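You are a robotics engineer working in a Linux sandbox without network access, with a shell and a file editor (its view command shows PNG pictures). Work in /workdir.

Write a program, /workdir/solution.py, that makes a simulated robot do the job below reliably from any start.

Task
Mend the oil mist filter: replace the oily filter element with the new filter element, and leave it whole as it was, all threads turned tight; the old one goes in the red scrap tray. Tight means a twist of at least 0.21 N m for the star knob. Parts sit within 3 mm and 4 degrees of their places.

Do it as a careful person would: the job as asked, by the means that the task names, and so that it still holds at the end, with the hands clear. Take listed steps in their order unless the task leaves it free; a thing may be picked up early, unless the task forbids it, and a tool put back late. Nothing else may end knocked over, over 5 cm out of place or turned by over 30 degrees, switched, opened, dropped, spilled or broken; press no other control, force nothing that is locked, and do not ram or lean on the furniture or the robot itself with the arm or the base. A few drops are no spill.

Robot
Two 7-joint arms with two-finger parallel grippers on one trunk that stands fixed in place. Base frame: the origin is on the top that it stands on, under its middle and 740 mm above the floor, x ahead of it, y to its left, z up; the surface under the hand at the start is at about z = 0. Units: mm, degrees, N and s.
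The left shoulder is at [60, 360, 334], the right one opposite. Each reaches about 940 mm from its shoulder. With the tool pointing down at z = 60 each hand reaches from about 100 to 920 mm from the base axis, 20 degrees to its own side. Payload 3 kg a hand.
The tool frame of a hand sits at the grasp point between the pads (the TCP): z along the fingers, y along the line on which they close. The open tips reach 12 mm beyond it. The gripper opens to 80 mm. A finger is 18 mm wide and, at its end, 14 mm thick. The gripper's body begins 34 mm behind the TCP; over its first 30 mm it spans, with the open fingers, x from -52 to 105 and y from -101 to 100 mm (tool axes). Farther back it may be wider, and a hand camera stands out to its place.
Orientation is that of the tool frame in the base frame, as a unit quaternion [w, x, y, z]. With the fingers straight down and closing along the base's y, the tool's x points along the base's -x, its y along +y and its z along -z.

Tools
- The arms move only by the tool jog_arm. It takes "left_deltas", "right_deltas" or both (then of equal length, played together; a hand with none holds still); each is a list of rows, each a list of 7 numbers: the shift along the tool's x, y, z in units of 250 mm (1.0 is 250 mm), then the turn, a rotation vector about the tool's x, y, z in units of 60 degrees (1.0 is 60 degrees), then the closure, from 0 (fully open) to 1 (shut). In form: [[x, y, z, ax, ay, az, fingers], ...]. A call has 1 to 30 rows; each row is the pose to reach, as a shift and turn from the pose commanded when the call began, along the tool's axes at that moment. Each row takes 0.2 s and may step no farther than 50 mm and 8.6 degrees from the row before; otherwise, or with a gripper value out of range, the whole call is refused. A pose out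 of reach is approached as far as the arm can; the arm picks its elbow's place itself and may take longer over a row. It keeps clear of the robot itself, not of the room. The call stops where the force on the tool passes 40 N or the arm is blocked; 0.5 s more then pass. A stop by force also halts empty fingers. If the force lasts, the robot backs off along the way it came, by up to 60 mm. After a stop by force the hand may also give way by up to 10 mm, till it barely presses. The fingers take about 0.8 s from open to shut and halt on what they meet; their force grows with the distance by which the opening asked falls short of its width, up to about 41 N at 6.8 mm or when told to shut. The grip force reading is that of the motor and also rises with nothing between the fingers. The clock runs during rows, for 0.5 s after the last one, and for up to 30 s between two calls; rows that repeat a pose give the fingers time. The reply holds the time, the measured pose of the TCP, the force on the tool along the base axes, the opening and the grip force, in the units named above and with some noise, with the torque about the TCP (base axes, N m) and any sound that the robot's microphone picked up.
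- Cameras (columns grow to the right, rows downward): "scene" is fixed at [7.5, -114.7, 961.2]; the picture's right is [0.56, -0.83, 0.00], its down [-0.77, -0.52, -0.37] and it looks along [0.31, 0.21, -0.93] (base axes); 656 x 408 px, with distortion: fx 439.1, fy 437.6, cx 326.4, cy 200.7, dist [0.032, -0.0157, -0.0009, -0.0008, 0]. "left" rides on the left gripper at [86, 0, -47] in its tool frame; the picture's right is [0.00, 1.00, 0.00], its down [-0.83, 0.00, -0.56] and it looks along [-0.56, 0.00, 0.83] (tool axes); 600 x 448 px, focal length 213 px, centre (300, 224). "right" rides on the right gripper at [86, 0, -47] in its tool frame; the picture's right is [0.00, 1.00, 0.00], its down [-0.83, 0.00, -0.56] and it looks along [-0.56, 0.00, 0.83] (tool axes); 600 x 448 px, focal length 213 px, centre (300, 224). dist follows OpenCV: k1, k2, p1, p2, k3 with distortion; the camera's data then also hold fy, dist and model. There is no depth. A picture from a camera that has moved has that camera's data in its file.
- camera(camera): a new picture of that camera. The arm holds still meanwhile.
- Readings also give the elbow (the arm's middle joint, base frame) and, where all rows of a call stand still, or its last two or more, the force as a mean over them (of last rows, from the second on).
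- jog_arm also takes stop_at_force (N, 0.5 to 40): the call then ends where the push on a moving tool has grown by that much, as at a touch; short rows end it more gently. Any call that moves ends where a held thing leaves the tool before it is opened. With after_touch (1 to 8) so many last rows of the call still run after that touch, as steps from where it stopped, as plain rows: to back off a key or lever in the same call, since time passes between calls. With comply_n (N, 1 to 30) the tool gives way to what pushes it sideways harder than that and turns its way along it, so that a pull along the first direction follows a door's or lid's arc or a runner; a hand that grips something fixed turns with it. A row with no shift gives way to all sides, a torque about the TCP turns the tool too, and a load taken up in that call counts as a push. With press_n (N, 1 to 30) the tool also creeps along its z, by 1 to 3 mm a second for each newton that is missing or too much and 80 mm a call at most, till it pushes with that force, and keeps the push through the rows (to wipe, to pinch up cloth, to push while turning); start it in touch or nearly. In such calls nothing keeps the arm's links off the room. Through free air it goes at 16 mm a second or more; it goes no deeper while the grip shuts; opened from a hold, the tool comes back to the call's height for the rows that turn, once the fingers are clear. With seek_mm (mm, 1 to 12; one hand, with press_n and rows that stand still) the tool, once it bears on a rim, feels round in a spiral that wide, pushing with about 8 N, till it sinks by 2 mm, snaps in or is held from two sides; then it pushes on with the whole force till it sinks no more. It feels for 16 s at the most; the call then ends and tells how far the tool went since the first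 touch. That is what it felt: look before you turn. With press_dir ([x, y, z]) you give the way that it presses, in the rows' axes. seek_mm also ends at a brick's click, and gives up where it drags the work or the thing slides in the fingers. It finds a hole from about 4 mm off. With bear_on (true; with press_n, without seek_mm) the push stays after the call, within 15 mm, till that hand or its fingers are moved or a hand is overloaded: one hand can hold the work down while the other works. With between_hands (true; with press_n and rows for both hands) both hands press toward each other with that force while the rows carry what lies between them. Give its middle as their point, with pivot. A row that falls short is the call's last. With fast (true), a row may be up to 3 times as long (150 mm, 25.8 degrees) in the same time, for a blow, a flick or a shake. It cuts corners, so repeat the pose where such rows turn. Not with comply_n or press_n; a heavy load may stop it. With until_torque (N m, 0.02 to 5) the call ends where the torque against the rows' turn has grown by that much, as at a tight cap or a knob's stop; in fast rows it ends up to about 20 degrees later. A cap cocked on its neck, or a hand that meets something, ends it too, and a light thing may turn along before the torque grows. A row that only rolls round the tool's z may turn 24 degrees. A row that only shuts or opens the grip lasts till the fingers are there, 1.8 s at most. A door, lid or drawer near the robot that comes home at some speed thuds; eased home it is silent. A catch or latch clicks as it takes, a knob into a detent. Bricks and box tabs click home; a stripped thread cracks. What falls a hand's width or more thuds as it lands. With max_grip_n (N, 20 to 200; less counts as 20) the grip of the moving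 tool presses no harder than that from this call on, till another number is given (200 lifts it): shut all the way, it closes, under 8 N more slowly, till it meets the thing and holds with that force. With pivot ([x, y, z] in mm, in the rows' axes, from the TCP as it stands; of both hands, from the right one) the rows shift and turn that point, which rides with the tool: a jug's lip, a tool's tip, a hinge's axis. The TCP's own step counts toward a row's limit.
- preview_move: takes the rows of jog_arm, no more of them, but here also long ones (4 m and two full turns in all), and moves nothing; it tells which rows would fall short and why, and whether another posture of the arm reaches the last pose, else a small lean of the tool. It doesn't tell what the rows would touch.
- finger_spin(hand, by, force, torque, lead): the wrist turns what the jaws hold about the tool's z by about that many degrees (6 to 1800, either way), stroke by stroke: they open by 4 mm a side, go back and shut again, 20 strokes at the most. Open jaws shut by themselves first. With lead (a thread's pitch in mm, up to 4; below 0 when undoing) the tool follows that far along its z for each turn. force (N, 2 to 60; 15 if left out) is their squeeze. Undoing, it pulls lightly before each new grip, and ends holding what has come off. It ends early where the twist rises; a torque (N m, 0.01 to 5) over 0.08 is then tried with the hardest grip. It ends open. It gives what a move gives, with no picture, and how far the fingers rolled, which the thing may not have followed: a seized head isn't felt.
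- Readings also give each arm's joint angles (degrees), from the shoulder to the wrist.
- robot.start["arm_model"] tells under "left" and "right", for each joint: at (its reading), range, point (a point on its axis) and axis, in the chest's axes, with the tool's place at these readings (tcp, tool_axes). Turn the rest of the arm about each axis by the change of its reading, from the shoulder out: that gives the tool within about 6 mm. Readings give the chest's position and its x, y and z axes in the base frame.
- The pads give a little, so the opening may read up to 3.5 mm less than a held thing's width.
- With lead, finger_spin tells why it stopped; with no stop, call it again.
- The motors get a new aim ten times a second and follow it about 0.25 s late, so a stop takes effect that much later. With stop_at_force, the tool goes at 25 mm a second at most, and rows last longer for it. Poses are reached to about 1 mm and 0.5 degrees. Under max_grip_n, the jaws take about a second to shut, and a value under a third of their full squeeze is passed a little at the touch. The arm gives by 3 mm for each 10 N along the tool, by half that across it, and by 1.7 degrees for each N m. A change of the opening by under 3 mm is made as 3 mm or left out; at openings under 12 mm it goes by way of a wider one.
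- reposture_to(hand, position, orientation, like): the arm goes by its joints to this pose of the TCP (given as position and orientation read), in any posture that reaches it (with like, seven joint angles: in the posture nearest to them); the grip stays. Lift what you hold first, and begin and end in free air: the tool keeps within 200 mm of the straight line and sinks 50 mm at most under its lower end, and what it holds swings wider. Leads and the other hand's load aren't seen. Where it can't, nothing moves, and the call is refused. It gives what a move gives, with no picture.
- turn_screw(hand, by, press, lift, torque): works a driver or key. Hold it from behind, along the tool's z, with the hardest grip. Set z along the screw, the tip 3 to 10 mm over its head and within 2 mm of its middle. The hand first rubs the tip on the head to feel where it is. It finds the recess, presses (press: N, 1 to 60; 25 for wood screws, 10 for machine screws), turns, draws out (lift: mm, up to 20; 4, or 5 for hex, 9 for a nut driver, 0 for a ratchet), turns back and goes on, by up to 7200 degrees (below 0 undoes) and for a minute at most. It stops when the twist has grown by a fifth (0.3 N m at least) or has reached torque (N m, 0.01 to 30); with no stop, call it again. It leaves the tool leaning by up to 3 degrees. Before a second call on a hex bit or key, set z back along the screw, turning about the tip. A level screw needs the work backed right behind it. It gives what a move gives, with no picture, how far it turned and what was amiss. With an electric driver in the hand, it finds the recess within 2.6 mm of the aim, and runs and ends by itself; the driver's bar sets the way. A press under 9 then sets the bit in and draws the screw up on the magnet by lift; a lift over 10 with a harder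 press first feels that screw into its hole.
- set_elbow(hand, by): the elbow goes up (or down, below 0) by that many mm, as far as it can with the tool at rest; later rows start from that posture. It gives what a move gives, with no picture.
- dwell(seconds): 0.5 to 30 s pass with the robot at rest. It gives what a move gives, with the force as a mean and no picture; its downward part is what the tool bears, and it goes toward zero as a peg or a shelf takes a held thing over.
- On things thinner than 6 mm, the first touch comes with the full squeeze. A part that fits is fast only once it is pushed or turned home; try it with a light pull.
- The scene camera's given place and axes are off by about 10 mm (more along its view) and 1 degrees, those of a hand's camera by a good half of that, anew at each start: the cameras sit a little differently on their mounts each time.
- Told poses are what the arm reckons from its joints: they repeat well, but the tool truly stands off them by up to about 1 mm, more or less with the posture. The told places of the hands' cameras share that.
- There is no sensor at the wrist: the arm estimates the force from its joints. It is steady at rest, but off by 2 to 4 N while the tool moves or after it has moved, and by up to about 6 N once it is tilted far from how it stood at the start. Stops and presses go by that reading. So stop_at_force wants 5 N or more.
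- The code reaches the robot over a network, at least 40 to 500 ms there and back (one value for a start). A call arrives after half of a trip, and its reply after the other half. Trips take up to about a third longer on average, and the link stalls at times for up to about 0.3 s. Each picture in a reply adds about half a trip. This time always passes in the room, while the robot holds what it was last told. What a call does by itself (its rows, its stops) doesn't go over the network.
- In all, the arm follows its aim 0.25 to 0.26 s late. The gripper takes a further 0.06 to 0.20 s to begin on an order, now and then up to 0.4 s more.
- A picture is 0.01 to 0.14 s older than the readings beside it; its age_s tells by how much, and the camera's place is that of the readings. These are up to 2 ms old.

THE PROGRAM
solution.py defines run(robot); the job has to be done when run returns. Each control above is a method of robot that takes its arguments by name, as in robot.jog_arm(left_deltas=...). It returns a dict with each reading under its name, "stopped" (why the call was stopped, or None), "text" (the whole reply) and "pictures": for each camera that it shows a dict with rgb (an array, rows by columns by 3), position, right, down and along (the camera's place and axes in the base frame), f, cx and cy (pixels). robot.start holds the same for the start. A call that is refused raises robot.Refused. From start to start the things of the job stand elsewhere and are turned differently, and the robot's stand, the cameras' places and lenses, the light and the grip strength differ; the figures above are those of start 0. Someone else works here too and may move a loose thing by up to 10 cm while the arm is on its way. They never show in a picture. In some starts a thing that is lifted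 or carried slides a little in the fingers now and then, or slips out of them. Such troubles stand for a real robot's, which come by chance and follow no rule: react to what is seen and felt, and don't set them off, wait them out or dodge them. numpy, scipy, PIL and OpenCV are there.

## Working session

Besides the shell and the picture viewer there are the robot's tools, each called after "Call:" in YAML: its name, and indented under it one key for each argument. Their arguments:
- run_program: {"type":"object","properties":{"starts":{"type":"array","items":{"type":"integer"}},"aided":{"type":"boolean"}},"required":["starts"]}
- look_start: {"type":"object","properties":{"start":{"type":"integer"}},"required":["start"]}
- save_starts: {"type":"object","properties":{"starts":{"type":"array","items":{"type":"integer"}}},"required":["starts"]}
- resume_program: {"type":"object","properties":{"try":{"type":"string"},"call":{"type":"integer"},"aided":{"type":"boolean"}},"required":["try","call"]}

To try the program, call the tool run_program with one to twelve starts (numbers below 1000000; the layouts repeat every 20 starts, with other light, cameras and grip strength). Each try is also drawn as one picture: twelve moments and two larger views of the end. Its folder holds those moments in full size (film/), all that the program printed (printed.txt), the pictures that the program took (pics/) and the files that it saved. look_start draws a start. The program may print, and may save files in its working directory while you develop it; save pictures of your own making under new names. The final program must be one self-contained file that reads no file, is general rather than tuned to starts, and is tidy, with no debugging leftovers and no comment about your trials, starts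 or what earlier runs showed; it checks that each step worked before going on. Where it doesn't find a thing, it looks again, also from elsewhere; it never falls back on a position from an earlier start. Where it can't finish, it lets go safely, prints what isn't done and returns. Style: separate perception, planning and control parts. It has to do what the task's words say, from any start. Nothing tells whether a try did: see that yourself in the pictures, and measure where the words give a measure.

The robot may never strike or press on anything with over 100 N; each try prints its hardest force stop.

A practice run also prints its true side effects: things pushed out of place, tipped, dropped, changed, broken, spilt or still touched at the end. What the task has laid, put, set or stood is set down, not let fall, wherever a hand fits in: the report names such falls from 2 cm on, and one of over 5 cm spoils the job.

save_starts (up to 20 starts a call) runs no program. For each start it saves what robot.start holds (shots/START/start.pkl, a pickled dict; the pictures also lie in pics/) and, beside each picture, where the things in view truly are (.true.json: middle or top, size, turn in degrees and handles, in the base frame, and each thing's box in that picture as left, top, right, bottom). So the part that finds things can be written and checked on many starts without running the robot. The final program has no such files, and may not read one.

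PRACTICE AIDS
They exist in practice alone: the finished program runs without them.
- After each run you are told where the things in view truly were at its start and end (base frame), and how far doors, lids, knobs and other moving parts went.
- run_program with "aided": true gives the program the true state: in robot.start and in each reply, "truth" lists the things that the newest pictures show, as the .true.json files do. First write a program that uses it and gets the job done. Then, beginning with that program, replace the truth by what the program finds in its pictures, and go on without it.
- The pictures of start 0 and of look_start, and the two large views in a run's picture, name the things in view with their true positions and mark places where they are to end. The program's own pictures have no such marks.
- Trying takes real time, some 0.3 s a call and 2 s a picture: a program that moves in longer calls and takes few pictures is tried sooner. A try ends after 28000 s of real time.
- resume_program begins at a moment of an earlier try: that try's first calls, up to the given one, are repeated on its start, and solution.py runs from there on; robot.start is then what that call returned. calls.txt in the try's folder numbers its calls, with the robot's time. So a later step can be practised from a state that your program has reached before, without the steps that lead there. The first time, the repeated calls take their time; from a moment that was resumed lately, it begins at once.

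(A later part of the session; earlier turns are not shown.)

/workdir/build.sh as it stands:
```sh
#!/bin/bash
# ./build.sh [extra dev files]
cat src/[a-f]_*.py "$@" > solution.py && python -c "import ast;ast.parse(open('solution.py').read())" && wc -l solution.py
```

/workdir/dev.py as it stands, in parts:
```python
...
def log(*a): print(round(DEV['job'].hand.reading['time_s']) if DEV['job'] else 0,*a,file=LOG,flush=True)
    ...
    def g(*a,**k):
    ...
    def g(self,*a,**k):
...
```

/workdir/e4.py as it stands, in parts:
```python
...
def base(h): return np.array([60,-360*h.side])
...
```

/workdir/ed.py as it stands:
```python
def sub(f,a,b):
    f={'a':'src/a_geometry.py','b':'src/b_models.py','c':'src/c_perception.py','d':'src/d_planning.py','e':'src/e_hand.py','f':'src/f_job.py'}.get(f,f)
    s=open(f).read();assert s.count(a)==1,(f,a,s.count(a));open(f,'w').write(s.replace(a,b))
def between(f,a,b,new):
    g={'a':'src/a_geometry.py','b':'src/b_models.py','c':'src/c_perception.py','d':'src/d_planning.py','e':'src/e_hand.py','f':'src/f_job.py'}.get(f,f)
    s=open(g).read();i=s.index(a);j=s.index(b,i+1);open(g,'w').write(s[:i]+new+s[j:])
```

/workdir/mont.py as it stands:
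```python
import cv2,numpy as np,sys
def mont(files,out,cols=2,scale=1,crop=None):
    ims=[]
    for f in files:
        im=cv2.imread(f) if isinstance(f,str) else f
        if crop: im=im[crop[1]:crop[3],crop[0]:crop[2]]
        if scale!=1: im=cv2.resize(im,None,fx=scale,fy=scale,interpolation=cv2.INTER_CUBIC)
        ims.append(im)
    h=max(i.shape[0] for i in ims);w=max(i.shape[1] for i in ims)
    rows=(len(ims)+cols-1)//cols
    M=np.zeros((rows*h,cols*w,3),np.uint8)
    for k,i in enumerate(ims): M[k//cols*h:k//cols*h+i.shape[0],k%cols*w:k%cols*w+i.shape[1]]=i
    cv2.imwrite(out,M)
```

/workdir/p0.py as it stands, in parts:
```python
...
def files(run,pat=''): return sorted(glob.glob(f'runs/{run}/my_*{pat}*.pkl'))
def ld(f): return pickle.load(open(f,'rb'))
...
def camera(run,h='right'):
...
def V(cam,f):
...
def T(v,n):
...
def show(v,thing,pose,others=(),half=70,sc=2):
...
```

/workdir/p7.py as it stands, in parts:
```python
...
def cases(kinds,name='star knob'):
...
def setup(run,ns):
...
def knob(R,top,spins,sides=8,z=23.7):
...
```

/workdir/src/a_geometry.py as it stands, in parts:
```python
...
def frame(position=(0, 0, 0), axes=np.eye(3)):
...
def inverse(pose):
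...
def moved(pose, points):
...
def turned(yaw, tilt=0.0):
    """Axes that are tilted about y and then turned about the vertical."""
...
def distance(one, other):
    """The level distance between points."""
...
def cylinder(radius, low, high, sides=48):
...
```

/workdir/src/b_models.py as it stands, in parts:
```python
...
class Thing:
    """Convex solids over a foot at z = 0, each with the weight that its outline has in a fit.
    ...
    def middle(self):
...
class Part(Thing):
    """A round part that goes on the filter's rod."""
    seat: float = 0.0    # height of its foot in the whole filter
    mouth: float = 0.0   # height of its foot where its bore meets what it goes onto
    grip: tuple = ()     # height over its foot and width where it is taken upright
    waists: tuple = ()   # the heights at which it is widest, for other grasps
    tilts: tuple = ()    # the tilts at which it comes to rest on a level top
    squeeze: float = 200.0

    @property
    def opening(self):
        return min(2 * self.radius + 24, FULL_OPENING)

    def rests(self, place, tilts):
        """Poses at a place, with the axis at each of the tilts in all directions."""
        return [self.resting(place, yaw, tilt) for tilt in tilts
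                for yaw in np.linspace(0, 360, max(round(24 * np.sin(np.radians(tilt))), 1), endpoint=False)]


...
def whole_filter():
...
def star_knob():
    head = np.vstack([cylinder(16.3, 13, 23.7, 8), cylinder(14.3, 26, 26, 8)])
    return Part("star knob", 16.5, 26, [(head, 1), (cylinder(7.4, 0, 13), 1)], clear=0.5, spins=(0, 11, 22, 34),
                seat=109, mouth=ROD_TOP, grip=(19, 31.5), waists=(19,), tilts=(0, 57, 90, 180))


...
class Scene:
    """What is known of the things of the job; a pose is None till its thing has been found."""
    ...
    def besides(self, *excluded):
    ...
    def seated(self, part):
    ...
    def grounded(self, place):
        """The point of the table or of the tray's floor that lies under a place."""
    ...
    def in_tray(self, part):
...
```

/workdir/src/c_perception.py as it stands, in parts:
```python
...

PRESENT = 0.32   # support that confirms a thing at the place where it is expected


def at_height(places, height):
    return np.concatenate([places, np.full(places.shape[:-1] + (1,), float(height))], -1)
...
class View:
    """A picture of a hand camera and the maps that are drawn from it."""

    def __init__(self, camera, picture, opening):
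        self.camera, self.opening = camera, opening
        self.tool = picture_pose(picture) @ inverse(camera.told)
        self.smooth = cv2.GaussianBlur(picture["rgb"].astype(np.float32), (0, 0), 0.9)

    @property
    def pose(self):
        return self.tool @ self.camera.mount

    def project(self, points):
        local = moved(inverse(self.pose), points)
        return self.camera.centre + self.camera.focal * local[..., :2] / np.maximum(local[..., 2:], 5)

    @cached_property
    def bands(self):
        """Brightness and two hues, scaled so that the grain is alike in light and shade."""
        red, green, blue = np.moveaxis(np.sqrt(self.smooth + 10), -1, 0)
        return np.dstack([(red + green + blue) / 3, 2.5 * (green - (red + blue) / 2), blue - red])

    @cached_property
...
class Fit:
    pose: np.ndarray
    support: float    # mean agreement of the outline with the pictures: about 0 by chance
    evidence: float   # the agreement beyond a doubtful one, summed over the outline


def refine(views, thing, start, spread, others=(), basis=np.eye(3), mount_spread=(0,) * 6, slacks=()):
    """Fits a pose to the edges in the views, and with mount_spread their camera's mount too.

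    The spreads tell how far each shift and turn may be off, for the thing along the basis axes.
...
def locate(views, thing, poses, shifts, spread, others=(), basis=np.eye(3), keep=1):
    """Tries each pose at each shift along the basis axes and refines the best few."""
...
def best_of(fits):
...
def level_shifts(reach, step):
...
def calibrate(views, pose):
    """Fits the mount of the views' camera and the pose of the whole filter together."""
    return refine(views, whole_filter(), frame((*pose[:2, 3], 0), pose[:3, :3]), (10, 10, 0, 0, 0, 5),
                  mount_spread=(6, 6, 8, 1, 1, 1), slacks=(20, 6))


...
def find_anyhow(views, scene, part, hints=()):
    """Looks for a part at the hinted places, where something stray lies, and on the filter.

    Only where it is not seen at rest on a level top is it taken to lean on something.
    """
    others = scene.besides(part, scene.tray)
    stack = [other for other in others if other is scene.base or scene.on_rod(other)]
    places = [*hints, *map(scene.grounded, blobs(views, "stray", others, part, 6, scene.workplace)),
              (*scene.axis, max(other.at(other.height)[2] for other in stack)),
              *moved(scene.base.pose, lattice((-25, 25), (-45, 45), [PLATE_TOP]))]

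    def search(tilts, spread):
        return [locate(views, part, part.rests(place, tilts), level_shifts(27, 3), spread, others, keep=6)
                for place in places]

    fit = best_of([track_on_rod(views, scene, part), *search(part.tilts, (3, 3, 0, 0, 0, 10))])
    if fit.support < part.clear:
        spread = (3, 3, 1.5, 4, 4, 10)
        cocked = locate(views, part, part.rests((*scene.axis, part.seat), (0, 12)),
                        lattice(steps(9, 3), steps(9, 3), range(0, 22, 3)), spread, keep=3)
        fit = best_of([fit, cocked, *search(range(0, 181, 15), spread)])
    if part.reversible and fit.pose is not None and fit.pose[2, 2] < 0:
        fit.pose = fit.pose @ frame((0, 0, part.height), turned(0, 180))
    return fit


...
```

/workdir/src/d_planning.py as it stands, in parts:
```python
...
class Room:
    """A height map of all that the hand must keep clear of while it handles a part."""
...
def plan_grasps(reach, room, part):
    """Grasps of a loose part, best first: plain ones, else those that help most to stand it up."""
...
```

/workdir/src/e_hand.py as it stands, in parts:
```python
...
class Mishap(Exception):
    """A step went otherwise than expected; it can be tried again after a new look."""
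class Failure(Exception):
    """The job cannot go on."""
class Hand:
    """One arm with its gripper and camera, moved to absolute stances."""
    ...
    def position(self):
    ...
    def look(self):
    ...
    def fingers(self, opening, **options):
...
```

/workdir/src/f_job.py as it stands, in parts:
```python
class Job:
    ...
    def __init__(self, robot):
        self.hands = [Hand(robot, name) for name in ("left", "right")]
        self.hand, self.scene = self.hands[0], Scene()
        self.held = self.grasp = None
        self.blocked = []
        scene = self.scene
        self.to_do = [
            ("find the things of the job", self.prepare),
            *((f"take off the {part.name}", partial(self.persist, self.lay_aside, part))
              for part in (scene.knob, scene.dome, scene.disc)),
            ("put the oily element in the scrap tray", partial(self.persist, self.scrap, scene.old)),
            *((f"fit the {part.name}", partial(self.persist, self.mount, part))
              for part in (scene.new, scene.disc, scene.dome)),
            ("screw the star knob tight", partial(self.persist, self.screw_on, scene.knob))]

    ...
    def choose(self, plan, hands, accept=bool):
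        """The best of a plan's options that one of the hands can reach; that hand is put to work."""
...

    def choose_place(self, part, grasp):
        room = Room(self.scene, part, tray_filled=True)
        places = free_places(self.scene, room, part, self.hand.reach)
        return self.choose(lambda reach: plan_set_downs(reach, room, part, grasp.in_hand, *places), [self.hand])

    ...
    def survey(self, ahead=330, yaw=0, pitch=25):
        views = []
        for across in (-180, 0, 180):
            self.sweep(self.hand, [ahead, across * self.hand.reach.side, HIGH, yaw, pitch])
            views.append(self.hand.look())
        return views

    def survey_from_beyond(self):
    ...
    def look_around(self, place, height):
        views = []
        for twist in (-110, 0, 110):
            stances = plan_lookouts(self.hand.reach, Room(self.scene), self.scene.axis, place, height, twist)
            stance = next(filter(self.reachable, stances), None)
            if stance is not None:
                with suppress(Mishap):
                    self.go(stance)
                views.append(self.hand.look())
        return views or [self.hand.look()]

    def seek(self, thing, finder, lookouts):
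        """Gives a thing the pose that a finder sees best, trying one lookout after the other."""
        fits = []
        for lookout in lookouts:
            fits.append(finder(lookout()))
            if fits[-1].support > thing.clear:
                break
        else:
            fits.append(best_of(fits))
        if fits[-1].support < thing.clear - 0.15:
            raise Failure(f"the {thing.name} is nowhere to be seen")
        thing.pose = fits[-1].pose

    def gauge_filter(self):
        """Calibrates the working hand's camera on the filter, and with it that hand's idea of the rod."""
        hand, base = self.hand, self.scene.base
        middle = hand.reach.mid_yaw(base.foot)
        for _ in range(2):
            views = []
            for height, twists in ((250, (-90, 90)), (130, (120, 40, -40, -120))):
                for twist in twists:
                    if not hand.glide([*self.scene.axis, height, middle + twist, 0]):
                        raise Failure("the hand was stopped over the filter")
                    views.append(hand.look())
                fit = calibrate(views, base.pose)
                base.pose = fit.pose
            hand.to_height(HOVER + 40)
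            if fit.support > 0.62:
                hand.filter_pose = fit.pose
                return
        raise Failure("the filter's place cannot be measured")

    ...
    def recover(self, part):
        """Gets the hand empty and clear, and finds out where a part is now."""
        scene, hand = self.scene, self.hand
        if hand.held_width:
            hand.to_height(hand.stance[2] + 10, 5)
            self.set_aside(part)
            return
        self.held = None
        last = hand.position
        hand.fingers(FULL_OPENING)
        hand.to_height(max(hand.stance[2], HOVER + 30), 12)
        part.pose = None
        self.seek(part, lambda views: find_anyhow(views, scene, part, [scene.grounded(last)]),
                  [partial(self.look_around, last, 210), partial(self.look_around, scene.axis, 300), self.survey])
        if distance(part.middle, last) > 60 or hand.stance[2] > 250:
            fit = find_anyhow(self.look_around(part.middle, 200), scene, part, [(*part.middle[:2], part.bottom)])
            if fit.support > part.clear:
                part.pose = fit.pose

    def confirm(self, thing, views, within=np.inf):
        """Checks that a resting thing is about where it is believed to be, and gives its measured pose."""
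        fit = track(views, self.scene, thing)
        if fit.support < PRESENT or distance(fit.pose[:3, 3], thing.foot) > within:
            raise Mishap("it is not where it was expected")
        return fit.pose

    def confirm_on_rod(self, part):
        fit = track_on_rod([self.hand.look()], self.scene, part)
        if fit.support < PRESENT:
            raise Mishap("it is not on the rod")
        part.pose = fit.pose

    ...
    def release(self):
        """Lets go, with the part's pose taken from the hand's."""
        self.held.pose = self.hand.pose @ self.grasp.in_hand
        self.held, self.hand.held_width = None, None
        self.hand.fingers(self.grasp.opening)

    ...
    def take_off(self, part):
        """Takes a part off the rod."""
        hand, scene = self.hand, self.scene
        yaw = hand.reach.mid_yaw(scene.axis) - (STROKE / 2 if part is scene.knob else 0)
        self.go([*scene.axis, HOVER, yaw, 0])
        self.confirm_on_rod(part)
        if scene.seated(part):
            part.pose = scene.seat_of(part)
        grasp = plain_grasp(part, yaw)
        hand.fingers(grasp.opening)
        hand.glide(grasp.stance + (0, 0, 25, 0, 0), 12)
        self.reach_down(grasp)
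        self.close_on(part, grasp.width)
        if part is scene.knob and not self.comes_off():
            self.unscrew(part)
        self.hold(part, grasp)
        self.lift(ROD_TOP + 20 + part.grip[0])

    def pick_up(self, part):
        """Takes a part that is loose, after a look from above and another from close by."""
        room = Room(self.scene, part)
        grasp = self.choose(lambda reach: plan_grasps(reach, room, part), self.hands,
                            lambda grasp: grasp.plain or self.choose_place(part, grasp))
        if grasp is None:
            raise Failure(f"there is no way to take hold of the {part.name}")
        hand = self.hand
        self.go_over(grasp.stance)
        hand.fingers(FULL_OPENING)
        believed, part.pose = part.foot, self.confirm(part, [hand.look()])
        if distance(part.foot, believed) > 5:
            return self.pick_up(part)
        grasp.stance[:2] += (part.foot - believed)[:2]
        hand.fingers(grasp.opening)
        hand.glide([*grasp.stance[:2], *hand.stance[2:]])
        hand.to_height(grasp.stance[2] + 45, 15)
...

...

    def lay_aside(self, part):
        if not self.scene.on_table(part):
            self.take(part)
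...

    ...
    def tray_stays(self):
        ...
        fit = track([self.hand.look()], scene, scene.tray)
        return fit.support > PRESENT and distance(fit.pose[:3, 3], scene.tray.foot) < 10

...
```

```bash
cd /workdir; cat > /tmp/e.py <<'E'
from ed import *
sub('b','cylinder(16.3, 13, 23.7, 8), cylinder(14.3, 26, 26, 8)','cylinder(16.1, 13, 23.7, 8), cylinder(14.2, 26, 26, 8)')
sub('c','''        fit = best_of([fit, cocked, *search(range(0, 181, 15), spread)])
''','''        leaning = best_of([cocked, *search(range(0, 181, 15), spread)])
        if leaning.support > fit.support + 0.08:
            fit = leaning
''')
E
PYTHONPATH=. python /tmp/e.py; cat > p8.py <<'E'
from p7 import *
def one(a):
    run,n,kind=a;vs,sc=setup(run,[n-2,n-1,n]);k=sc.knob
    t=next(filter(None,(T(v,'star knob') for v in vs[::-1])),None)
    if not t: return
    old=re.search(rf'#{n} find_anyhow star knob (sup \S+ ev \S+) .*?\] (tilt \d+)',open(f'runs/{run}/log.txt').read())
    k.pose=None;t0=time.time();fit=find_anyhow(vs,sc,k,[sc.grounded(np.array(t['centre'])+(12,-9,0))]);k.pose=fit.pose
    return f"{run} {n} nv{len(vs)} h{vs[0].tool[2,3]:.0f} tt {t['tilt']} z {t['centre'][2]} | old {old[1]} {old[2]} | s{fit.support:.2f} e{fit.evidence:.0f} tilt {k.tilt:.0f} err {np.linalg.norm(k.middle-t['centre']):.1f} {time.time()-t0:.0f}s"
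if __name__=='__main__':
    with Pool(2) as p:
        for s in p.imap(one,list(cases(('find_anyhow',)))):
            if s: print(s,flush=True)
E
OMP_NUM_THREADS=1 timeout 560 python p8.py
```

```text
026_start1 22 nv3 h211 tt 0 z 128.0 | old sup 0.59 ev 54 tilt 3 | s0.69 e73 tilt 0 err 0.2 12s
026_start1 75 nv3 h210 tt 0 z 129.0 | old sup 0.60 ev 56 tilt 11 | s0.66 e67 tilt 0 err 1.0 11s
026_start1 80 nv3 h210 tt 0 z 13.0 | old sup 0.72 ev 53 tilt 28 | s0.76 e57 tilt 0 err 1.0 13s
026_start1 85 nv3 h210 tt 0 z 13.0 | old sup 0.68 ev 49 tilt 28 | s0.75 e55 tilt 0 err 0.5 12s
026_start1 90 nv3 h209 tt 90 z 16.0 | old sup 0.65 ev 53 tilt 96 | s0.66 e53 tilt 90 err 0.4 12s
026_start1 95 nv3 h210 tt 0 z 13.0 | old sup 0.71 ev 52 tilt 27 | s0.77 e57 tilt 0 err 0.3 12s
026_start1 100 nv3 h210 tt 90 z 16.0 | old sup 0.67 ev 55 tilt 92 | s0.64 e50 tilt 90 err 0.2 13s
026_start1 105 nv3 h210 tt 0 z 13.0 | old sup 0.70 ev 52 tilt 27 | s0.75 e56 tilt 0 err 0.3 11s
026_start1 110 nv3 h210 tt 90 z 16.0 | old sup 0.64 ev 52 tilt 96 | s0.65 e51 tilt 90 err 0.6 12s
026_start1 115 nv3 h211 tt 0 z 13.0 | old sup 0.67 ev 50 tilt 43 | s0.75 e55 tilt 0 err 0.5 12s
026_start13 25 nv3 h210 tt 0 z 128.0 | old sup 0.58 ev 53 tilt 10 | s0.64 e63 tilt 0 err 0.6 12s
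026_start13 30 nv3 h210 tt 0 z 13.0 | old sup 0.70 ev 51 tilt 28 | s0.75 e56 tilt 0 err 0.8 12s
026_start13 35 nv3 h210 tt 90 z 16.0 | old sup 0.60 ev 47 tilt 115 | s0.63 e50 tilt 90 err 1.1 16s
026_start13 40 nv3 h210 tt 90 z 16.0 | old sup 0.62 ev 48 tilt 88 | s0.61 e46 tilt 90 err 0.4 17s
026_start13 43 nv1 h196 tt 90 z 16.0 | old sup 0.64 ev 16 tilt 41 | s0.61 e14 tilt 57 err 213.7 3s
026_start13 46 nv3 h199 tt 90 z 16.0 | old sup 0.54 ev 24 tilt 88 | s0.53 e23 tilt 90 err 1.0 12s
026_start13 49 nv1 h195 tt 56 z 14.0 | old sup 0.67 ev 23 tilt 74 | s0.60 e19 tilt 0 err 208.6 3s
026_start13 52 nv3 h200 tt 56 z 14.0 | old sup 0.54 ev 25 tilt 165 | s0.56 e23 tilt 57 err 1.3 11s
026_start13 57 nv3 h209 tt 180 z 13.0 | old sup 0.63 ev 59 tilt 179 | s0.68 e68 tilt 180 err 1.1 17s
026_start13 62 nv3 h210 tt 56 z 14.0 | old sup 0.75 ev 61 tilt 58 | s0.76 e62 tilt 57 err 0.7 17s
026_start13 65 nv1 h187 tt 0 z 13.0 | old sup 0.68 ev 24 tilt 73 | s0.66 e22 tilt 90 err 215.5 3s
026_start13 66 nv2 h187 tt 0 z 13.0 | old sup 0.69 ev 25 tilt 15 | s0.68 e41 tilt 57 err 213.5 6s
028_start1 22 nv3 h210 tt 0 z 128.0 | old sup 0.57 ev 52 tilt 0 | s0.68 e71 tilt 0 err 0.4 12s
028_start1 75 nv3 h210 tt 0 z 129.0 | old sup 0.63 ev 61 tilt 0 | s0.68 e70 tilt 0 err 0.9 12s
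028_start13 22 nv3 h210 tt 0 z 128.0 | old sup 0.54 ev 46 tilt 0 | s0.58 e53 tilt 0 err 0.6 12s
028_start3 65 nv3 h210 tt 180 z 13.0 | old sup 0.69 ev 66 tilt 180 | s0.72 e71 tilt 180 err 1.2 10s
028_start3 68 nv3 h200 tt 180 z 13.0 | old sup 0.68 ev 69 tilt 180 | s0.71 e75 tilt 180 err 0.7 12s
028_start3 73 nv3 h210 tt 180 z 13.0 | old sup 0.67 ev 42 tilt 180 | s0.70 e45 tilt 180 err 1.0 10s
028_start3 76 nv3 h199 tt 180 z 13.0 | old sup 0.65 ev 59 tilt 180 | s0.69 e66 tilt 180 err 0.6 12s
028_start3 81 nv3 h210 tt 56 z 14.0 | old sup 0.69 ev 52 tilt 57 | s0.71 e55 tilt 57 err 0.6 16s
028_start3 86 nv3 h210 tt 0 z 13.0 | old sup 0.69 ev 49 tilt 0 | s0.77 e58 tilt 0 err 0.2 15s
028_start9 71 nv3 h210 tt 0 z 13.0 | old sup 0.66 ev 46 tilt 0 | s0.75 e56 tilt 0 err 0.5 16s
029_start6 52 nv3 h210 tt 0 z 13.0 | old sup 0.63 ev 44 tilt 0 | s0.71 e53 tilt 0 err 1.8 13s
029_start6 55 nv3 h200 tt 0 z 13.0 | old sup 0.67 ev 48 tilt 0 | s0.74 e57 tilt 0 err 0.8 15s
031_start42 22 nv3 h210 tt 0 z 128.0 | old sup 0.58 ev 54 tilt 0 | s0.68 e72 tilt 0 err 0.3 13s
031_start42 26 nv3 h211 tt 0 z 128.0 | old sup 0.61 ev 60 tilt 0 | s0.70 e77 tilt 0 err 0.3 14s
031_start47 22 nv3 h210 tt 0 z 128.0 | old sup 0.54 ev 47 tilt 0 | s0.64 e65 tilt 0 err 0.7 14s
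031_start47 58 nv3 h210 tt 0 z 128.0 | old sup 0.56 ev 50 tilt 0 | s0.65 e67 tilt 0 err 0.5 15s
031_start55 61 nv3 h210 tt 0 z 13.0 | old sup 0.69 ev 49 tilt 0 | s0.77 e58 tilt 0 err 0.9 16s
031_start59 25 nv3 h210 tt 0 z 128.0 | old sup 0.41 ev 23 tilt 16 | s0.48 e34 tilt 0 err 1.1 56s
031_start59 28 nv3 h300 tt 0 z 128.0 | old sup 0.46 ev 23 tilt 10 | s0.49 e27 tilt 0 err 3.6 36s
031_start59 31 nv3 h420 tt 0 z 128.0 | old sup 0.50 ev 20 tilt 30 | s0.48 e17 tilt 0 err 1.3 26s
031_start59 34 nv3 h200 tt 0 z 128.0 | old sup 0.45 ev 30 tilt 12 | s0.53 e46 tilt 0 err 1.1 13s
031_start59 39 nv3 h210 tt 90 z 16.0 | old sup 0.59 ev 36 tilt 0 | s0.50 e30 tilt 90 err 0.3 62s
031_start59 78 nv3 h210 tt 90 z 16.0 | old sup 0.59 ev 43 tilt 90 | s0.56 e39 tilt 90 err 0.6 13s
031_start59 83 nv3 h210 tt 0 z 13.0 | old sup 0.63 ev 41 tilt 0 | s0.65 e43 tilt 0 err 0.8 15s
```

```bash
cd /workdir; grep -n "#4[0-9] find_any\|#6[56] find_any" runs/026_start13/log.txt | cut -c1-170; cat > q8.py <<'E'
from p7 import *
ims=[]
for n in (43,49,65,66):
    vs,sc=setup('026_start13',[n-2,n-1,n]);k=sc.knob;t=T(vs[-1],'star knob');k.pose=None
    fit=find_anyhow(vs,sc,k,[sc.grounded(np.array(t['centre'])+(12,-9,0))]);print(n,[v.tool[:3,3] for v in vs],moved(fit.pose,(0,0,13)),t['centre'],fit.support,[x.name for x in sc.besides()])
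    ims.append(show(vs[-1],k,fit.pose,half=50,sc=3))
cv2.imwrite('v/a.png',np.hstack(ims))
E
OMP_NUM_THREADS=1 python q8.py
```

```text
49:595 #40 find_anyhow star knob sup 0.62 ev 48 [400.4 254.8  15.8] tilt 88 err [ 0.4 -0.2 -0.2] tt 90 10.5s
78:654 #43 find_anyhow star knob sup 0.64 ev 16 [282.3 102.4 124.2] tilt 41 err [-121.7 -135.6  108.2] tt 90 2.0s
79:683 #46 find_anyhow star knob sup 0.54 ev 24 [405.1 238.7  15.6] tilt 88 err [ 1.1  0.7 -0.4] tt 90 10.8s
110:739 #49 find_anyhow star knob sup 0.67 ev 23 [279.6  98.1 125.1] tilt 74 err [-114.4 -145.9  111.1] tt 56 1.3s
163:985 #65 find_anyhow star knob sup 0.68 ev 24 [277.3 103.2 125. ] tilt 73 err [-121.7 -136.8  112. ] tt 0 1.0s
182:985 #66 find_anyhow star knob sup 0.69 ev 25 [283.9 106.6 124.2] tilt 15 err [-115.1 -133.4  111.2] tt 0 0.3s
43 [array([405.3, 237.8, 195.9])] [277.2 103.6 123.5] [404.0, 238.0, 16.0] 0.6052220113641162 ['filter', 'scrap tray', 'dome', 'pressure disc', 'oily element', 'new element']
49 [array([405.4, 238.1, 195.4])] [282.7 105.3 123. ] [394.0, 244.0, 14.0] 0.5984595434663174 ['filter', 'scrap tray', 'dome', 'pressure disc', 'oily element', 'new element']
65 [array([400.5, 239.9, 187.5])] [276.9 103.  126.1] [399.0, 240.0, 13.0] 0.6565639394119418 ['filter', 'scrap tray', 'dome', 'pressure disc', 'oily element', 'new element']
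66 [array([400.5, 239.9, 187.5]), array([400.5, 239.9, 187.5])] [277.5 103.5 123.5] [399.0, 240.0, 13.0] 0.6761804743999922 ['filter', 'scrap tray', 'dome', 'pressure disc', 'oily element', 'new element']
```

```bash
cd /workdir; cat > p9.py <<'E'
from p7 import *
NM={'dome':'filter dome','pressure disc':'pressure disc','oily element':'oily filter element','new element':'new filter element'}
def one(a):
    (run,n,kind),name=a;vs,sc=setup(run,[n-2,n-1,n])
    if len(vs)<3: return
    p=[p for p in sc.parts if p.name==name][0];p.pose=None
    p.pose=find_anyhow(vs,sc,p).pose
    k=star_knob();sc.parts.append(k);t0=time.time()
    k.clear=0;rest=find_anyhow(vs,sc,k);k.clear=.5
    fit=find_anyhow(vs,sc,k) if rest.support<.5 else rest;k.pose=fit.pose
    return f"{run} {n} {name} h{vs[0].tool[2,3]:.0f} rest s{rest.support:.2f} e{rest.evidence:.0f} | s{fit.support:.2f} e{fit.evidence:.0f} tilt {k.tilt:.0f} at {k.middle} knob {sc.knob.middle} {time.time()-t0:.0f}s"
if __name__=='__main__':
    C=[(c,nm) for nm in NM for c in cases(('find_anyhow',),nm) if c[0][:3] in('028','031')][::3]
    print(len(C))
    with Pool(2) as p:
        for s in p.imap(one,C):
            if s: print(s,flush=True)
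E
OMP_NUM_THREADS=1 timeout 570 python p9.py
```

```text
19
028_start1 66 dome h210 rest s0.44 e11 | s0.44 e11 tilt 90 at [ 235.3 -118.    25.1] knob [280.8  40.6  13. ] 67s
028_start3 28 dome h210 rest s0.35 e6 | s0.35 e6 tilt 57 at [220.2 -30.5  22.5] knob [139.8   0.1  13. ] 66s
028_start9 62 dome h210 rest s0.48 e12 | s0.48 e12 tilt 90 at [334.1  84.1  25.1] knob [389.3 241.4  13. ] 95s
031_start46 24 dome h210 rest s0.43 e7 | s0.43 e7 tilt 57 at [ 517.1 -154.8   13.5] knob [300.3 -61.3  13. ] 72s
031_start55 52 dome h211 rest s0.33 e11 | s0.33 e11 tilt 57 at [293.2 109.3 118. ] knob [369.6 -80.6  13. ] 65s
028_start1 30 pressure disc h210 rest s0.39 e7 | s0.39 e7 tilt 90 at [258.1 -48.3  25.1] knob [280.8  40.6  13. ] 59s
028_start5 33 pressure disc h211 rest s0.39 e8 | s0.39 e8 tilt 57 at [-56.2 -16.6  13.5] knob [310.9  40.1  13. ] 61s
028_start8 26 pressure disc h210 rest s0.33 e4 | s0.33 e4 tilt 57 at [260.7   0.4  22.5] knob [141.1  10.3  13. ] 67s
031_start42 38 pressure disc h210 rest s0.36 e6 | s0.44 e10 tilt 76 at [306.8 102.1  24.9] knob [189.8  -9.6  13. ] 67s
031_start59 60 pressure disc h210 rest s0.36 e7 | s0.36 e7 tilt 57 at [ 67.1 280.5  13.5] knob [368.1 -89.1  13. ] 71s
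028_start13 39 oily element h199 rest s0.53 e13 | s0.53 e13 tilt 57 at [278.7  83.4  22.5] knob [161.5 -21.1  13. ] 12s
028_start8 32 oily element h210 rest s0.35 e8 | s0.35 e8 tilt 0 at [  74.7 -273.6   13. ] knob [141.1  10.3  13. ] 50s
031_start42 48 oily element h211 rest s0.47 e11 | s0.55 e11 tilt 76 at [329.   32.1  24.6] knob [189.8  -9.6  13. ] 63s
028_start13 56 new element h210 rest s0.45 e10 | s0.45 e10 tilt 90 at [237.1  79.7  25.1] knob [161.5 -21.1  13. ] 54s
028_start9 44 new element h210 rest s0.40 e8 | s0.40 e8 tilt 90 at [285.2 119.7  25.1] knob [389.3 241.4  13. ] 62s
031_start40 43 new element h210 rest s0.42 e8 | s0.42 e8 tilt 90 at [235.3 -16.6  25.1] knob [139.9 -20.1  13. ] 59s
```

```bash
cd /workdir; cat > /tmp/e.py <<'E'
from ed import *
sub('b','spins=(0, 11, 22, 34)','spins=(0, 15, 30)')
sub('b','''    @property
    def foot(self):''','''    @property
    def faint(self):
        """The least support that confirms it at the place where it is expected."""
        return 0.52 * self.clear

    @property
    def foot(self):''')
sub('b','''    squeeze: float = 200.0
''','''    squeeze: float = 200.0
    dropped: bool = False
''')
sub('c','''PRESENT = 0.32   # support that confirms a thing at the place where it is expected


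''','')
sub('c','''summed over the outline
''','''summed over the outline

    def shows(self, thing, doubt=0.0):
        """Whether the fit is good enough, over enough of an outline, to be taken for the thing."""
        return self.support > thing.clear - doubt and self.evidence > 15
''')
sub('c','    if fit.support < part.clear:\n','    if not fit.shows(part):\n')
sub('c','if leaning.support > fit.support + 0.08:','if leaning.evidence > 1.25 * fit.evidence + 5:')
sub('f','        return views or [self.hand.look()]\n','        return views\n')
between('f','        fits = []\n        for lookout','    def gauge_filter','''        fit = best_of([])
        for lookout in lookouts:
            views = lookout()
            if len(views) > 1:
                fit = best_of([finder(views), fit])
            if fit.shows(thing):
                break
        if not fit.shows(thing, doubt=0.15):
            raise Failure(f"the {thing.name} is nowhere to be seen")
        thing.pose = fit.pose

''')
sub('f','''        self.held = None
        last = hand.position
''','''        part.dropped |= self.held is part
        self.held, last = None, hand.position
''')
between('f','        part.pose = None\n        self.seek(part','    def confirm(self','''        part.pose = None
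        self.seek(part, lambda views: find_anyhow(views, scene, part, [scene.grounded(last)]),
                  [partial(self.look_around, last, 210), partial(self.look_around, scene.axis, 300), self.survey])
        if distance(part.middle, last) > 60 or hand.stance[2] > 250:
            with suppress(Failure):
                self.seek(part, lambda views: find_anyhow(views, scene, part, [(*part.middle[:2], part.bottom)]),
                          [partial(self.look_around, part.middle, 200)])

''')
sub('f','if fit.support < PRESENT or distance','if fit.support < thing.faint or distance')
sub('f','''        if fit.support < PRESENT:
            raise Mishap("it is not on the rod")''','''        if fit.support < part.faint:
            raise Mishap("it is not on the rod")''')
sub('f','''        if fit.support < PRESENT:
            return False''','''        if fit.support < part.faint:
            return False''')
sub('f','fit.support > PRESENT and','fit.support > scene.tray.faint and')
sub('f','''        self.held.pose = self.hand.pose @ self.grasp.in_hand
''','''        self.held.pose, self.held.dropped = self.hand.pose @ self.grasp.in_hand, False
''')
sub('f','''        room = Room(self.scene, part)
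        grasp = self.choose(lambda reach: plan_grasps(reach, room, part), self.hands,
                            lambda grasp: grasp.plain or self.choose_place(part, grasp))
''','''        grasp = self.choose_grasp(part)
''')
sub('f','''    def choose_place(self''','''    def choose_grasp(self, part):
        room = Room(self.scene, part)
        return self.choose(lambda reach: plan_grasps(reach, room, part), self.hands,
                           lambda grasp: grasp.plain or self.choose_place(part, grasp))

    def choose_place(self''')
sub('f','''        scene = self.scene
        if scene.in_tray(part):
            return True
''','''        scene = self.scene
        if scene.in_tray(part) and self.may_stay(part):
            return True
''')
sub('f','''        if scene.seated(part):
            return True
''','''        if scene.seated(part) and self.may_stay(part):
            return True
''')
sub('f','''    def lay_aside(self''','''    def may_stay(self, part):
        """A part that has fallen into its place is set down anew, if it can be taken there."""
        dropped, part.dropped = part.dropped, False
        return not (dropped and (self.scene.seated(part) or self.choose_grasp(part)))

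    def lay_aside(self''')
E
PYTHONPATH=. python /tmp/e.py; grep -n PRESENT src/*; sed -n 1,14p src/c_perception.py; grep -h "find_filter\|find_tray\|find_standing" runs/02[3-9]*/log.txt runs/03*/log.txt | awk '{for(i=1;i<=NF;i++) if($i=="sup"){s=$(i+1);e=$(i+3)}; print $3,s,e}' | sort -k1,1 -k2,2n | awk '{c[$1]++; if(c[$1]<=3) print}'
```

```text
# -------------------------------------------------------------------------------- perception

def at_height(places, height):
    return np.concatenate([places, np.full(places.shape[:-1] + (1,), float(height))], -1)


def sample(image, pixels):
    flat = pixels.reshape(-1, pixels.shape[-2], 2).astype(np.float32)
    values = cv2.remap(image, flat, None, cv2.INTER_LINEAR, borderMode=cv2.BORDER_REPLICATE)
    return values.reshape(pixels.shape[:-1] + image.shape[2:])


find_filter 0.61 116
find_filter 0.65 134
find_filter 0.67 147
find_standing 0.29 0
find_standing 0.31 6
find_standing 0.33 11
find_tray 0.61 159
find_tray 0.81 253
find_tray 0.82 257
```

```bash
cd /workdir; grep "find_standing" runs/02[3-9]*/log.txt runs/03*/log.txt | sed 's/runs.//; s/.log.txt//; s/find_standing new element//; s/tilt 0//' | awk '{for(i=1;i<=NF;i++) if($i=="sup" && $(i+1)<0.7) print}' | cut -c1-120;  grep "find_tray\|find_filter" runs/02[3-9]*/log.txt runs/03*/log.txt | sed 's/runs.//; s/.log.txt//' | awk '{for(i=1;i<=NF;i++) if($i=="sup" && $(i+1)<0.68) print}' | cut -c1-140
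```

```text
024_start14:76 #12  sup 0.52 ev 77 [130.1  59.5  28. ]  err [ 0.1 -7.5  0. ] tt 0 0.8s
024_start2:77 #12  sup 0.64 ev 126 [403.9 126.3  28. ]  err [-1.1  0.3  0. ] tt 0 0.7s
025_start11:75 #12  sup 0.33 ev 11 [ 418.3 -472.2   28. ]  err [ 241.3 -601.2    0. ] tt 0 0.7s
025_start14:76 #12  sup 0.29 ev 0 [ 388.3 -581.8   28. ]  err [ 258.3 -648.8    0. ] tt 0 0.7s
025_start4:99 #12  sup 0.69 ev 153 [279.1 248.9  28. ]  err [-1.9 -4.1  0. ] tt 0 0.8s
026_start13:93 #12  sup 0.33 ev 13 [ 371.  -451.8   28. ]  err [ 219.  -567.8    0. ] tt 0 0.8s
026_start6:88 #12  sup 0.56 ev 91 [162.5 196.1  28. ]  err [-1.5  1.1  0. ] tt 0 0.8s
026_start7:84 #12  sup 0.50 ev 76 [415.5 131.3  28. ]  err [-5.5 -1.7  0. ] tt 0 0.8s
028_start5:84 #12  sup 0.68 ev 121 [ 167.4 -122.8   28. ]  err [-3.6 -0.8  0. ] tt 0 0.9s
028_start8:80 #12  sup 0.67 ev 129 [352.5  80.2  28. ]  err [0.5 0.2 0. ] tt 0 0.9s
028_start9:97 #15  sup 0.31 ev 6 [188.6 127.9  28. ]  err [10.6 15.9  0. ] tt 0 0.9s
029_start14:75 #12  sup 0.57 ev 96 [128.9  67.7  28. ]  err [-1.1  0.7  0. ] tt 0 0.7s
029_start6:86 #12  sup 0.52 ev 79 [162.1 196.3  28. ]  err [-1.9  1.3  0. ] tt 0 0.7s
030_start38:75 #12  sup 0.60 ev 101 [228.3  78.2  28. ]  err [-1.7 -3.8  0. ] tt 0 0.9s
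031_start55:83 #12  sup 0.68 ev 145 [346.4 267.6  28. ]  err [4.4 1.6 0. ] tt 0 0.9s
031_start59:93 #12  sup 0.60 ev 104 [220.1 155.4  28. ]  err [ 0.1 -2.6  0. ] tt 0 0.9s
024_start2:22 #3 find_filter filter sup 0.61 ev 116 [317.5  51.8  55.4] tilt 0 4.0s
025_start13:27 #3 find_filter filter sup 0.67 ev 147 [254.2  90.4  61.7] tilt 0 2.4s
028_start9:82 #12 find_tray scrap tray sup 0.61 ev 159 [228.  -46.4  14. ] tilt 0 err [ 3.  14.6  0. ] tt 0 0.4s
031_start59:27 #3 find_filter filter sup 0.65 ev 134 [311.2  54.2  63. ] tilt 0 2.7s
```

```bash
cd /workdir; head -14 runs/028_start9/log.txt | cut -c1-170; echo; head -12 runs/026_start7/log.txt | cut -c1-150; ls runs/028_start9 | grep my_ | head -20
```

```text
0 straighten -24.6 -16.4 1
24 #3 find_filter filter sup 0.70 ev 158 [310.4 108.7  76.3] tilt 0 2.9s
45 #5 calibrate filter sup 0.81 ev 211 [311.6 101.7  67.5] tilt 0 0.1s
57 #9 calibrate filter sup 0.79 ev 842 [310.5 100.8  67.5] tilt 0 0.4s
82 #12 find_tray scrap tray sup 0.61 ev 159 [228.  -46.4  14. ] tilt 0 err [ 3.  14.6  0. ] tt 0 0.4s
97 straighten 33.3 14.0 2
97 #15 find_tray scrap tray sup 0.89 ev 209 [218.2 -57.   14. ] tilt 0 err [-6.8  4.   0. ] tt 0 0.3s
97 #15 find_standing new element sup 0.31 ev 6 [188.6 127.9  28. ] tilt 0 err [10.6 15.9  0. ] tt 0 0.9s
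115 #18 find_standing new element sup 0.79 ev 137 [180.8 120.1  28. ] tilt 0 err [2.8 8.1 0. ] tt 0 0.8s
128 straighten -25.9 -17.6 1
147 straighten 30.2 30.2 10
156 #20 calibrate filter sup 0.78 ev 193 [309.3 100.4  67.5] tilt 0 0.1s
168 #24 calibrate filter sup 0.79 ev 789 [309.5 100.5  67.5] tilt 0 0.4s
171 #25 track_on_rod star knob sup 0.46 ev 17 [309.3 100.7 122.4] tilt 0 err [-0.7  0.7  0.4] tt 0 0.0s

24 #3 find_filter filter sup 0.73 ev 161 [314.9  55.3  67. ] tilt 0 3.0s
46 #5 calibrate filter sup 0.78 ev 192 [309.1  49.2  67.5] tilt 0 0.1s
59 #9 calibrate filter sup 0.78 ev 750 [309.6  49.2  67.5] tilt 0 0.3s
84 #12 find_tray scrap tray sup 0.89 ev 296 [ 307.9 -139.8   14. ] tilt 0 err [1.9 1.2 0. ] tt 0 0.3s
84 #12 find_standing new element sup 0.50 ev 76 [415.5 131.3  28. ] tilt 0 err [-5.5 -1.7  0. ] tt 0 0.8s
98 #15 find_standing new element sup 0.76 ev 130 [419.2 134.1  28. ] tilt 0 err [-1.8  1.1  0. ] tt 0 0.6s
131 #17 calibrate filter sup 0.79 ev 194 [309.6  50.1  67.5] tilt 0 0.1s
144 #21 calibrate filter sup 0.82 ev 806 [309.9  49.8  67.5] tilt 0 0.3s
149 #22 track_on_rod star knob sup 0.51 ev 21 [309.8  49.9 122. ] tilt 0 err [-0.2 -0.1  0. ] tt 0 0.0s
155 feel 128.0 False [309.7  49.5 127.9] [0.1, 0.5, 0.4]
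158 closed star knob 31.5 [309.7  49.6 127.9] 34.3
173 closed star knob 31.5 [310.   49.7 128.8] 34.5
my_001_survey.pkl
my_002_survey.pkl
my_003_survey.pkl
my_004_gauge_filter.pkl
my_005_gauge_filter.pkl
my_006_gauge_filter.pkl
my_007_gauge_filter.pkl
my_008_gauge_filter.pkl
my_009_gauge_filter.pkl
my_010_survey.pkl
my_011_survey.pkl
my_012_survey.pkl
my_013_look_around.pkl
my_014_look_around.pkl
my_015_look_around.pkl
my_016_look_around.pkl
my_017_look_around.pkl
my_018_look_around.pkl
my_019_gauge_filter.pkl
my_020_gauge_filter.pkl
```

```bash
cd /workdir; cat > q9.py <<'E'
from p0 import *
np.set_printoptions(precision=2)
A=[]
for d in sorted(glob.glob('runs/02[6-9]_*')+glob.glob('runs/03*')):
    run=os.path.basename(d);fs=files(run);out=[]
    for pat in ('survey','confirm_on_rod'):
        f=[x for x in fs if pat in x];f=f[5] if pat=='survey' else f[0];r=ld(f)
        D=inverse(r['told'])@r['mount'];x=np.r_[D[:3,3],Rotation.from_matrix(D[:3,:3]).as_rotvec(degrees=True)];out+=[r['hand'][0],x];A.append(x)
    print(run,*out)
A=np.array(A);print(A.mean(0),A.std(0))
E
python q9.py
```

```text
026_start1 l [-3.1  -3.6   3.45  0.12  0.15 -0.15] r [ 1.59  3.31 -5.24 -0.03 -0.04  0.13]
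026_start13 l [ 0.38  3.76 -4.32 -0.65  1.05  0.04] r [ 6.71  0.49 -5.16 -0.74  0.41 -0.15]
026_start3 l [ 0.68 -0.92 -3.06 -0.38  0.62  0.46] r [-2.53  1.11 -2.79 -0.87 -0.24  0.55]
026_start5 l [ 1.48  2.77 -2.33 -0.78  0.28 -0.01] r [-2.35  8.59 -5.39  0.22  0.57  0.11]
026_start6 l [ 0.05 -5.25  0.68 -0.35  0.56 -0.37] r [-0.2  -0.01  0.74  0.08  0.42  0.31]
026_start7 l [-5.9   1.73 -2.9   0.73  0.47 -0.68] r [ 2.54 -0.79 -3.48 -0.17 -0.02 -0.06]Traceback (most recent call last):
  File "/workdir/q9.py", line 7, in <module>
    f=[x for x in fs if pat in x];f=f[5] if pat=='survey' else f[0];r=ld(f)
                                    ~^^^
IndexError: list index out of range
```

```bash
cd /workdir; cat > p10.py <<'E'
from p0 import *
from multiprocessing import Pool
np.set_printoptions(precision=2)
def cal(views,pose,ms,slacks=(20,6)):
    return refine(views, whole_filter(), frame((*pose[:2, 3], 0), pose[:3, :3]), (10, 10, 0, 0, 0, 5), mount_spread=ms, slacks=slacks)
def one(run):
    fs=files(run);sv=[f for f in fs if 'survey' in f][:6];g=[f for f in fs if 'gauge' in f][:6]
    if len(sv)<6 or len(g)<6: return
    r=ld(g[0]);cam=camera(run,'left');cam.mount=cam.told=r['told'];S=[V(cam,f) for f in sv];G=[V(cam,f) for f in g];p0=r['poses']['filter']
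    tr={n:next(filter(None,(T(v,n) for v in S)),None) for n in('red scrap tray','new filter element','star knob')}
    if None in tr.values(): return
    out=[]
    for ms,extra in (((6,6,8,1,1,1),0),((6,6,8,.3,.3,.3),0),((6,6,8,.1,.1,.1),0),((6,6,8,1,1,1),3),((6,6,8,.3,.3,.3),3),((6,6,8,.3,.3,.3),6)):
        cam.mount=cam.told;f=cal(G[:2],p0,ms);f=cal(G,f.pose,ms)
        if extra: f=cal(G+S[:extra],f.pose,ms,(6,))
        sc=Scene();sc.base.pose=f.pose;e=[]
        for th,n in((sc.tray,'red scrap tray'),(sc.new,'new filter element')):
            t=tr[n];th.pose=frame((*t['centre'][:2],0),turned(t['yaw']));fit=locate(S,th,[th.pose],level_shifts(18,2),(5,5,0,0,0,0),[sc.base]);e+=[distance(fit.pose[:3,3],t['centre']),fit.support]
        D=inverse(cam.told)@cam.mount
        out.append([*e,distance(f.pose[:3,3],tr['star knob']['centre']),np.linalg.norm(Rotation.from_matrix(D[:3,:3]).as_rotvec(degrees=True)),f.support])
    return run,out
if __name__=='__main__':
    runs=[os.path.basename(d) for d in sorted(glob.glob('runs/02[5-9]_*')+glob.glob('runs/03*'))]
    with Pool(2) as p: R=[r for r in p.map(one,runs) if r]
    a=np.array([o for _,o in R]);print(len(a),'cols: tray err, sup, new err, sup, axis err, rot, sup');print('mean\n',a.mean(0),'\nmax\n',a.max(0),'\nmin\n',a.min(0))
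    for r,o in R:
        if np.array(o)[:,[0,2]].max()>7: print(r,np.array(o)[:,0],np.array(o)[:,2])
E
OMP_NUM_THREADS=1 timeout 570 python p10.py
```

```text
29 cols: tray err, sup, new err, sup, axis err, rot, sup
mean
 [[3.85 0.9  3.23 0.7  1.11 0.9  0.8 ]
 [2.88 0.92 2.01 0.77 1.11 0.56 0.8 ]
 [2.88 0.93 2.   0.76 1.11 0.47 0.8 ]
 [2.77 0.92 1.62 0.78 1.11 0.7  0.79]
 [2.76 0.92 1.59 0.78 1.11 0.68 0.79]
 [2.84 0.92 1.57 0.79 1.11 0.67 0.78]] 
max
 [[14.27  0.94 19.22  0.83  1.72  3.57  0.84]
 [ 5.51  0.94  3.98  0.84  1.72  1.1   0.84]
 [ 5.51  0.94  3.76  0.82  1.71  0.92  0.84]
 [ 5.    0.95  3.27  0.84  1.72  1.19  0.83]
 [ 4.76  0.95  3.08  0.84  1.72  1.16  0.83]
 [ 5.26  0.95  2.69  0.84  1.73  1.15  0.82]] 
min
 [[0.89 0.62 0.26 0.32 0.77 0.06 0.76]
 [0.46 0.89 0.14 0.6  0.77 0.05 0.76]
 [0.89 0.89 0.34 0.6  0.77 0.04 0.75]
 [0.17 0.89 0.24 0.7  0.76 0.27 0.75]
 [0.66 0.89 0.29 0.71 0.76 0.27 0.75]
 [0.81 0.89 0.43 0.73 0.78 0.26 0.75]]
025_start14 [4.82 1.46 0.97 1.91 1.51 1.58] [8.65 0.58 0.58 1.84 1.67 1.79]
028_start5 [7.6  5.51 5.48 2.65 2.71 2.75] [3.65 1.81 2.25 0.75 0.72 0.58]
028_start9 [14.27  4.39  3.98  3.54  3.21  4.2 ] [19.22  1.04  0.74  2.54  2.39  1.26]
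```

```bash
cd /workdir; cat > /tmp/e.py <<'E'
from ed import *
sub('c','mount_spread=(6, 6, 8, 1, 1, 1)','mount_spread=(6, 6, 8, 0.3, 0.3, 0.3)')
sub('c','''perception

def at_height''','''perception


def at_height''')
E
PYTHONPATH=. python /tmp/e.py; cat > dev4.py <<'E'

# ---- DEV ONLY: drop each part once right over its goal
DONE4=set();_th=Hand.to_height
def th(self,h,*a,**k):
    r=_th(self,h,*a,**k);job=DEV['job'];caller=traceback.extract_stack()[-2].name
    if job and job.held and self.held_width and caller in('insert','scrap') and job.held.name not in DONE4:
        DONE4.add(job.held.name);self.held_width=None;self.fingers(80);log('DROP',job.held.name,self.position);print('DROP',job.held.name,self.position.round());raise Mishap('x')
    return r
Hand.to_height=th
E
./build.sh dev.py dev4.py
```

```text
1564 solution.py
```

Call:
run_program:
  starts: [49,48,57]
  aided: true

```text
start 49: the program ran to its end; ended at 1114 s after 610 calls; force stops 0; side effects: none; picture: runs/032_start49/film.png
truly, at the start (base frame, mm): new filter element middle [178.0, 112.0, 28.0], turned 49.0 degrees; pressure disc middle [310.0, 100.0, 95.0], turned -90.0 degrees; filter dome middle [310.0, 100.0, 72.0], turned -90.0 degrees; star knob middle [310.0, 100.0, 122.0], turned -90.0 degrees; oily filter element middle [310.0, 100.0, 62.0], turned -90.0 degrees; tray top [225.0, -61.0, 4.0], turned -96.0 degrees; filter leaflet middle [581.0, 79.0, 133.0], turned -103.0 degrees
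truly, at the end (base frame, mm): new filter element middle [310.0, 100.0, 62.0], turned 35.0 degrees; pressure disc middle [310.0, 100.0, 95.0], turned -94.0 degrees; filter dome middle [310.0, 101.0, 72.0], turned -89.0 degrees; star knob middle [310.0, 100.0, 122.0], turned -129.0 degrees; oily filter element middle [227.0, -60.0, 32.0], turned -89.0 degrees; tray top [225.0, -61.0, 4.0], turned -96.0 degrees; filter leaflet middle [581.0, 79.0, 133.0], turned -103.0 degrees; red scrap tray middle [225.0, -61.0, 14.0], turned -96.0 degrees
DROP oily element [227. -60. 104.]
The oily element: x.
DROP new element [310. 100. 182.]
The new element: x.
DROP pressure disc [310. 100. 148.]
The pressure disc: x.
DROP dome [310. 100. 192.]
The dome: x.
DROP star knob [310. 100. 146.]
The star knob: x.
tighten -0.01 True
cpu 63

start 48: the program ran to its end; ended at 1365 s after 727 calls; force stops 0; side effects: none; picture: runs/032_start48/film.png
truly, at the start (base frame, mm): new filter element middle [352.0, 80.0, 28.0], turned -5.0 degrees; pressure disc middle [260.0, -50.0, 95.0], turned -90.0 degrees; filter dome middle [260.0, -50.0, 72.0], turned -90.0 degrees; star knob middle [260.0, -50.0, 122.0], turned -90.0 degrees; oily filter element middle [260.0, -50.0, 62.0], turned -90.0 degrees; tray top [240.0, -254.0, 4.0], turned -106.0 degrees; filter leaflet middle [543.0, -97.0, 133.0], turned -77.0 degrees; yellow sensor middle [370.0, -582.0, 46.0], turned -90.0 degrees
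truly, at the end (base frame, mm): new filter element middle [261.0, -50.0, 62.0], turned -96.0 degrees; pressure disc middle [260.0, -50.0, 95.0], turned 155.0 degrees; filter dome middle [261.0, -50.0, 72.0], turned 84.0 degrees; star knob middle [260.0, -50.0, 122.0], turned 138.0 degrees; oily filter element middle [241.0, -254.0, 32.0], turned -98.0 degrees; tray top [240.0, -254.0, 4.0], turned -106.0 degrees; filter leaflet middle [543.0, -97.0, 133.0], turned -77.0 degrees; red scrap tray middle [240.0, -254.0, 14.0], turned -106.0 degrees; yellow sensor middle [370.0, -582.0, 46.0], turned -90.0 degrees; vent stopper middle [370.0, -642.0, 24.0], turned -90.0 degrees; adapter flange middle [285.0, -525.0, 15.0], turned -90.0 degrees; sensor stand middle [370.0, -610.0, 11.0], turned -90.0 degrees; centring ring middle [195.0, -530.0, 5.0], turned -90.0 degrees
DROP oily element [ 240. -255.  104.]
The oily element: x.
DROP new element [259. -51. 181.]
The new element: x.
The pressure disc: it is not where it was expected.
DROP pressure disc [259. -51. 149.]
The pressure disc: x.
DROP dome [260. -51. 192.]
The dome: x.
DROP star knob [259. -51. 146.]
The star knob: x.
tighten -0.07 True
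cpu 78

start 57: the program ran to its end; ended at 1281 s after 738 calls; force stops 0; side effects: none; picture: runs/032_start57/film.png
truly, at the start (base frame, mm): new filter element middle [240.0, 143.0, 28.0], turned -111.0 degrees; pressure disc middle [310.0, 50.0, 95.0], turned -90.0 degrees; filter dome middle [310.0, 50.0, 72.0], turned -90.0 degrees; star knob middle [310.0, 50.0, 122.0], turned -90.0 degrees; oily filter element middle [310.0, 50.0, 62.0], turned -90.0 degrees; tray top [230.0, -125.0, 4.0], turned -92.0 degrees; filter leaflet middle [551.0, -83.0, 133.0], turned -93.0 degrees; yellow sensor middle [420.0, -482.0, 46.0], turned -90.0 degrees
truly, at the end (base frame, mm): new filter element middle [310.0, 50.0, 62.0], turned -85.0 degrees; pressure disc middle [310.0, 50.0, 95.0], turned -105.0 degrees; filter dome middle [310.0, 50.0, 72.0], turned -149.0 degrees; star knob middle [310.0, 50.0, 122.0], turned -15.0 degrees; oily filter element middle [248.0, -101.0, 32.0], turned -101.0 degrees; tray top [230.0, -125.0, 4.0], turned -92.0 degrees; filter leaflet middle [551.0, -83.0, 133.0], turned -93.0 degrees; red scrap tray middle [230.0, -125.0, 14.0], turned -92.0 degrees
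DROP oily element [ 248. -100.  104.]
The oily element: x.
DROP new element [309.  50. 182.]
The new element: x.
DROP pressure disc [310.  50. 148.]
The pressure disc: x.
The dome: it is not where it was expected.
DROP dome [310.  50. 192.]
The dome: x.
DROP star knob [310.  50. 146.]
The star knob: x.
tighten -0.02 False
tighten -0.02 True
cpu 104
```

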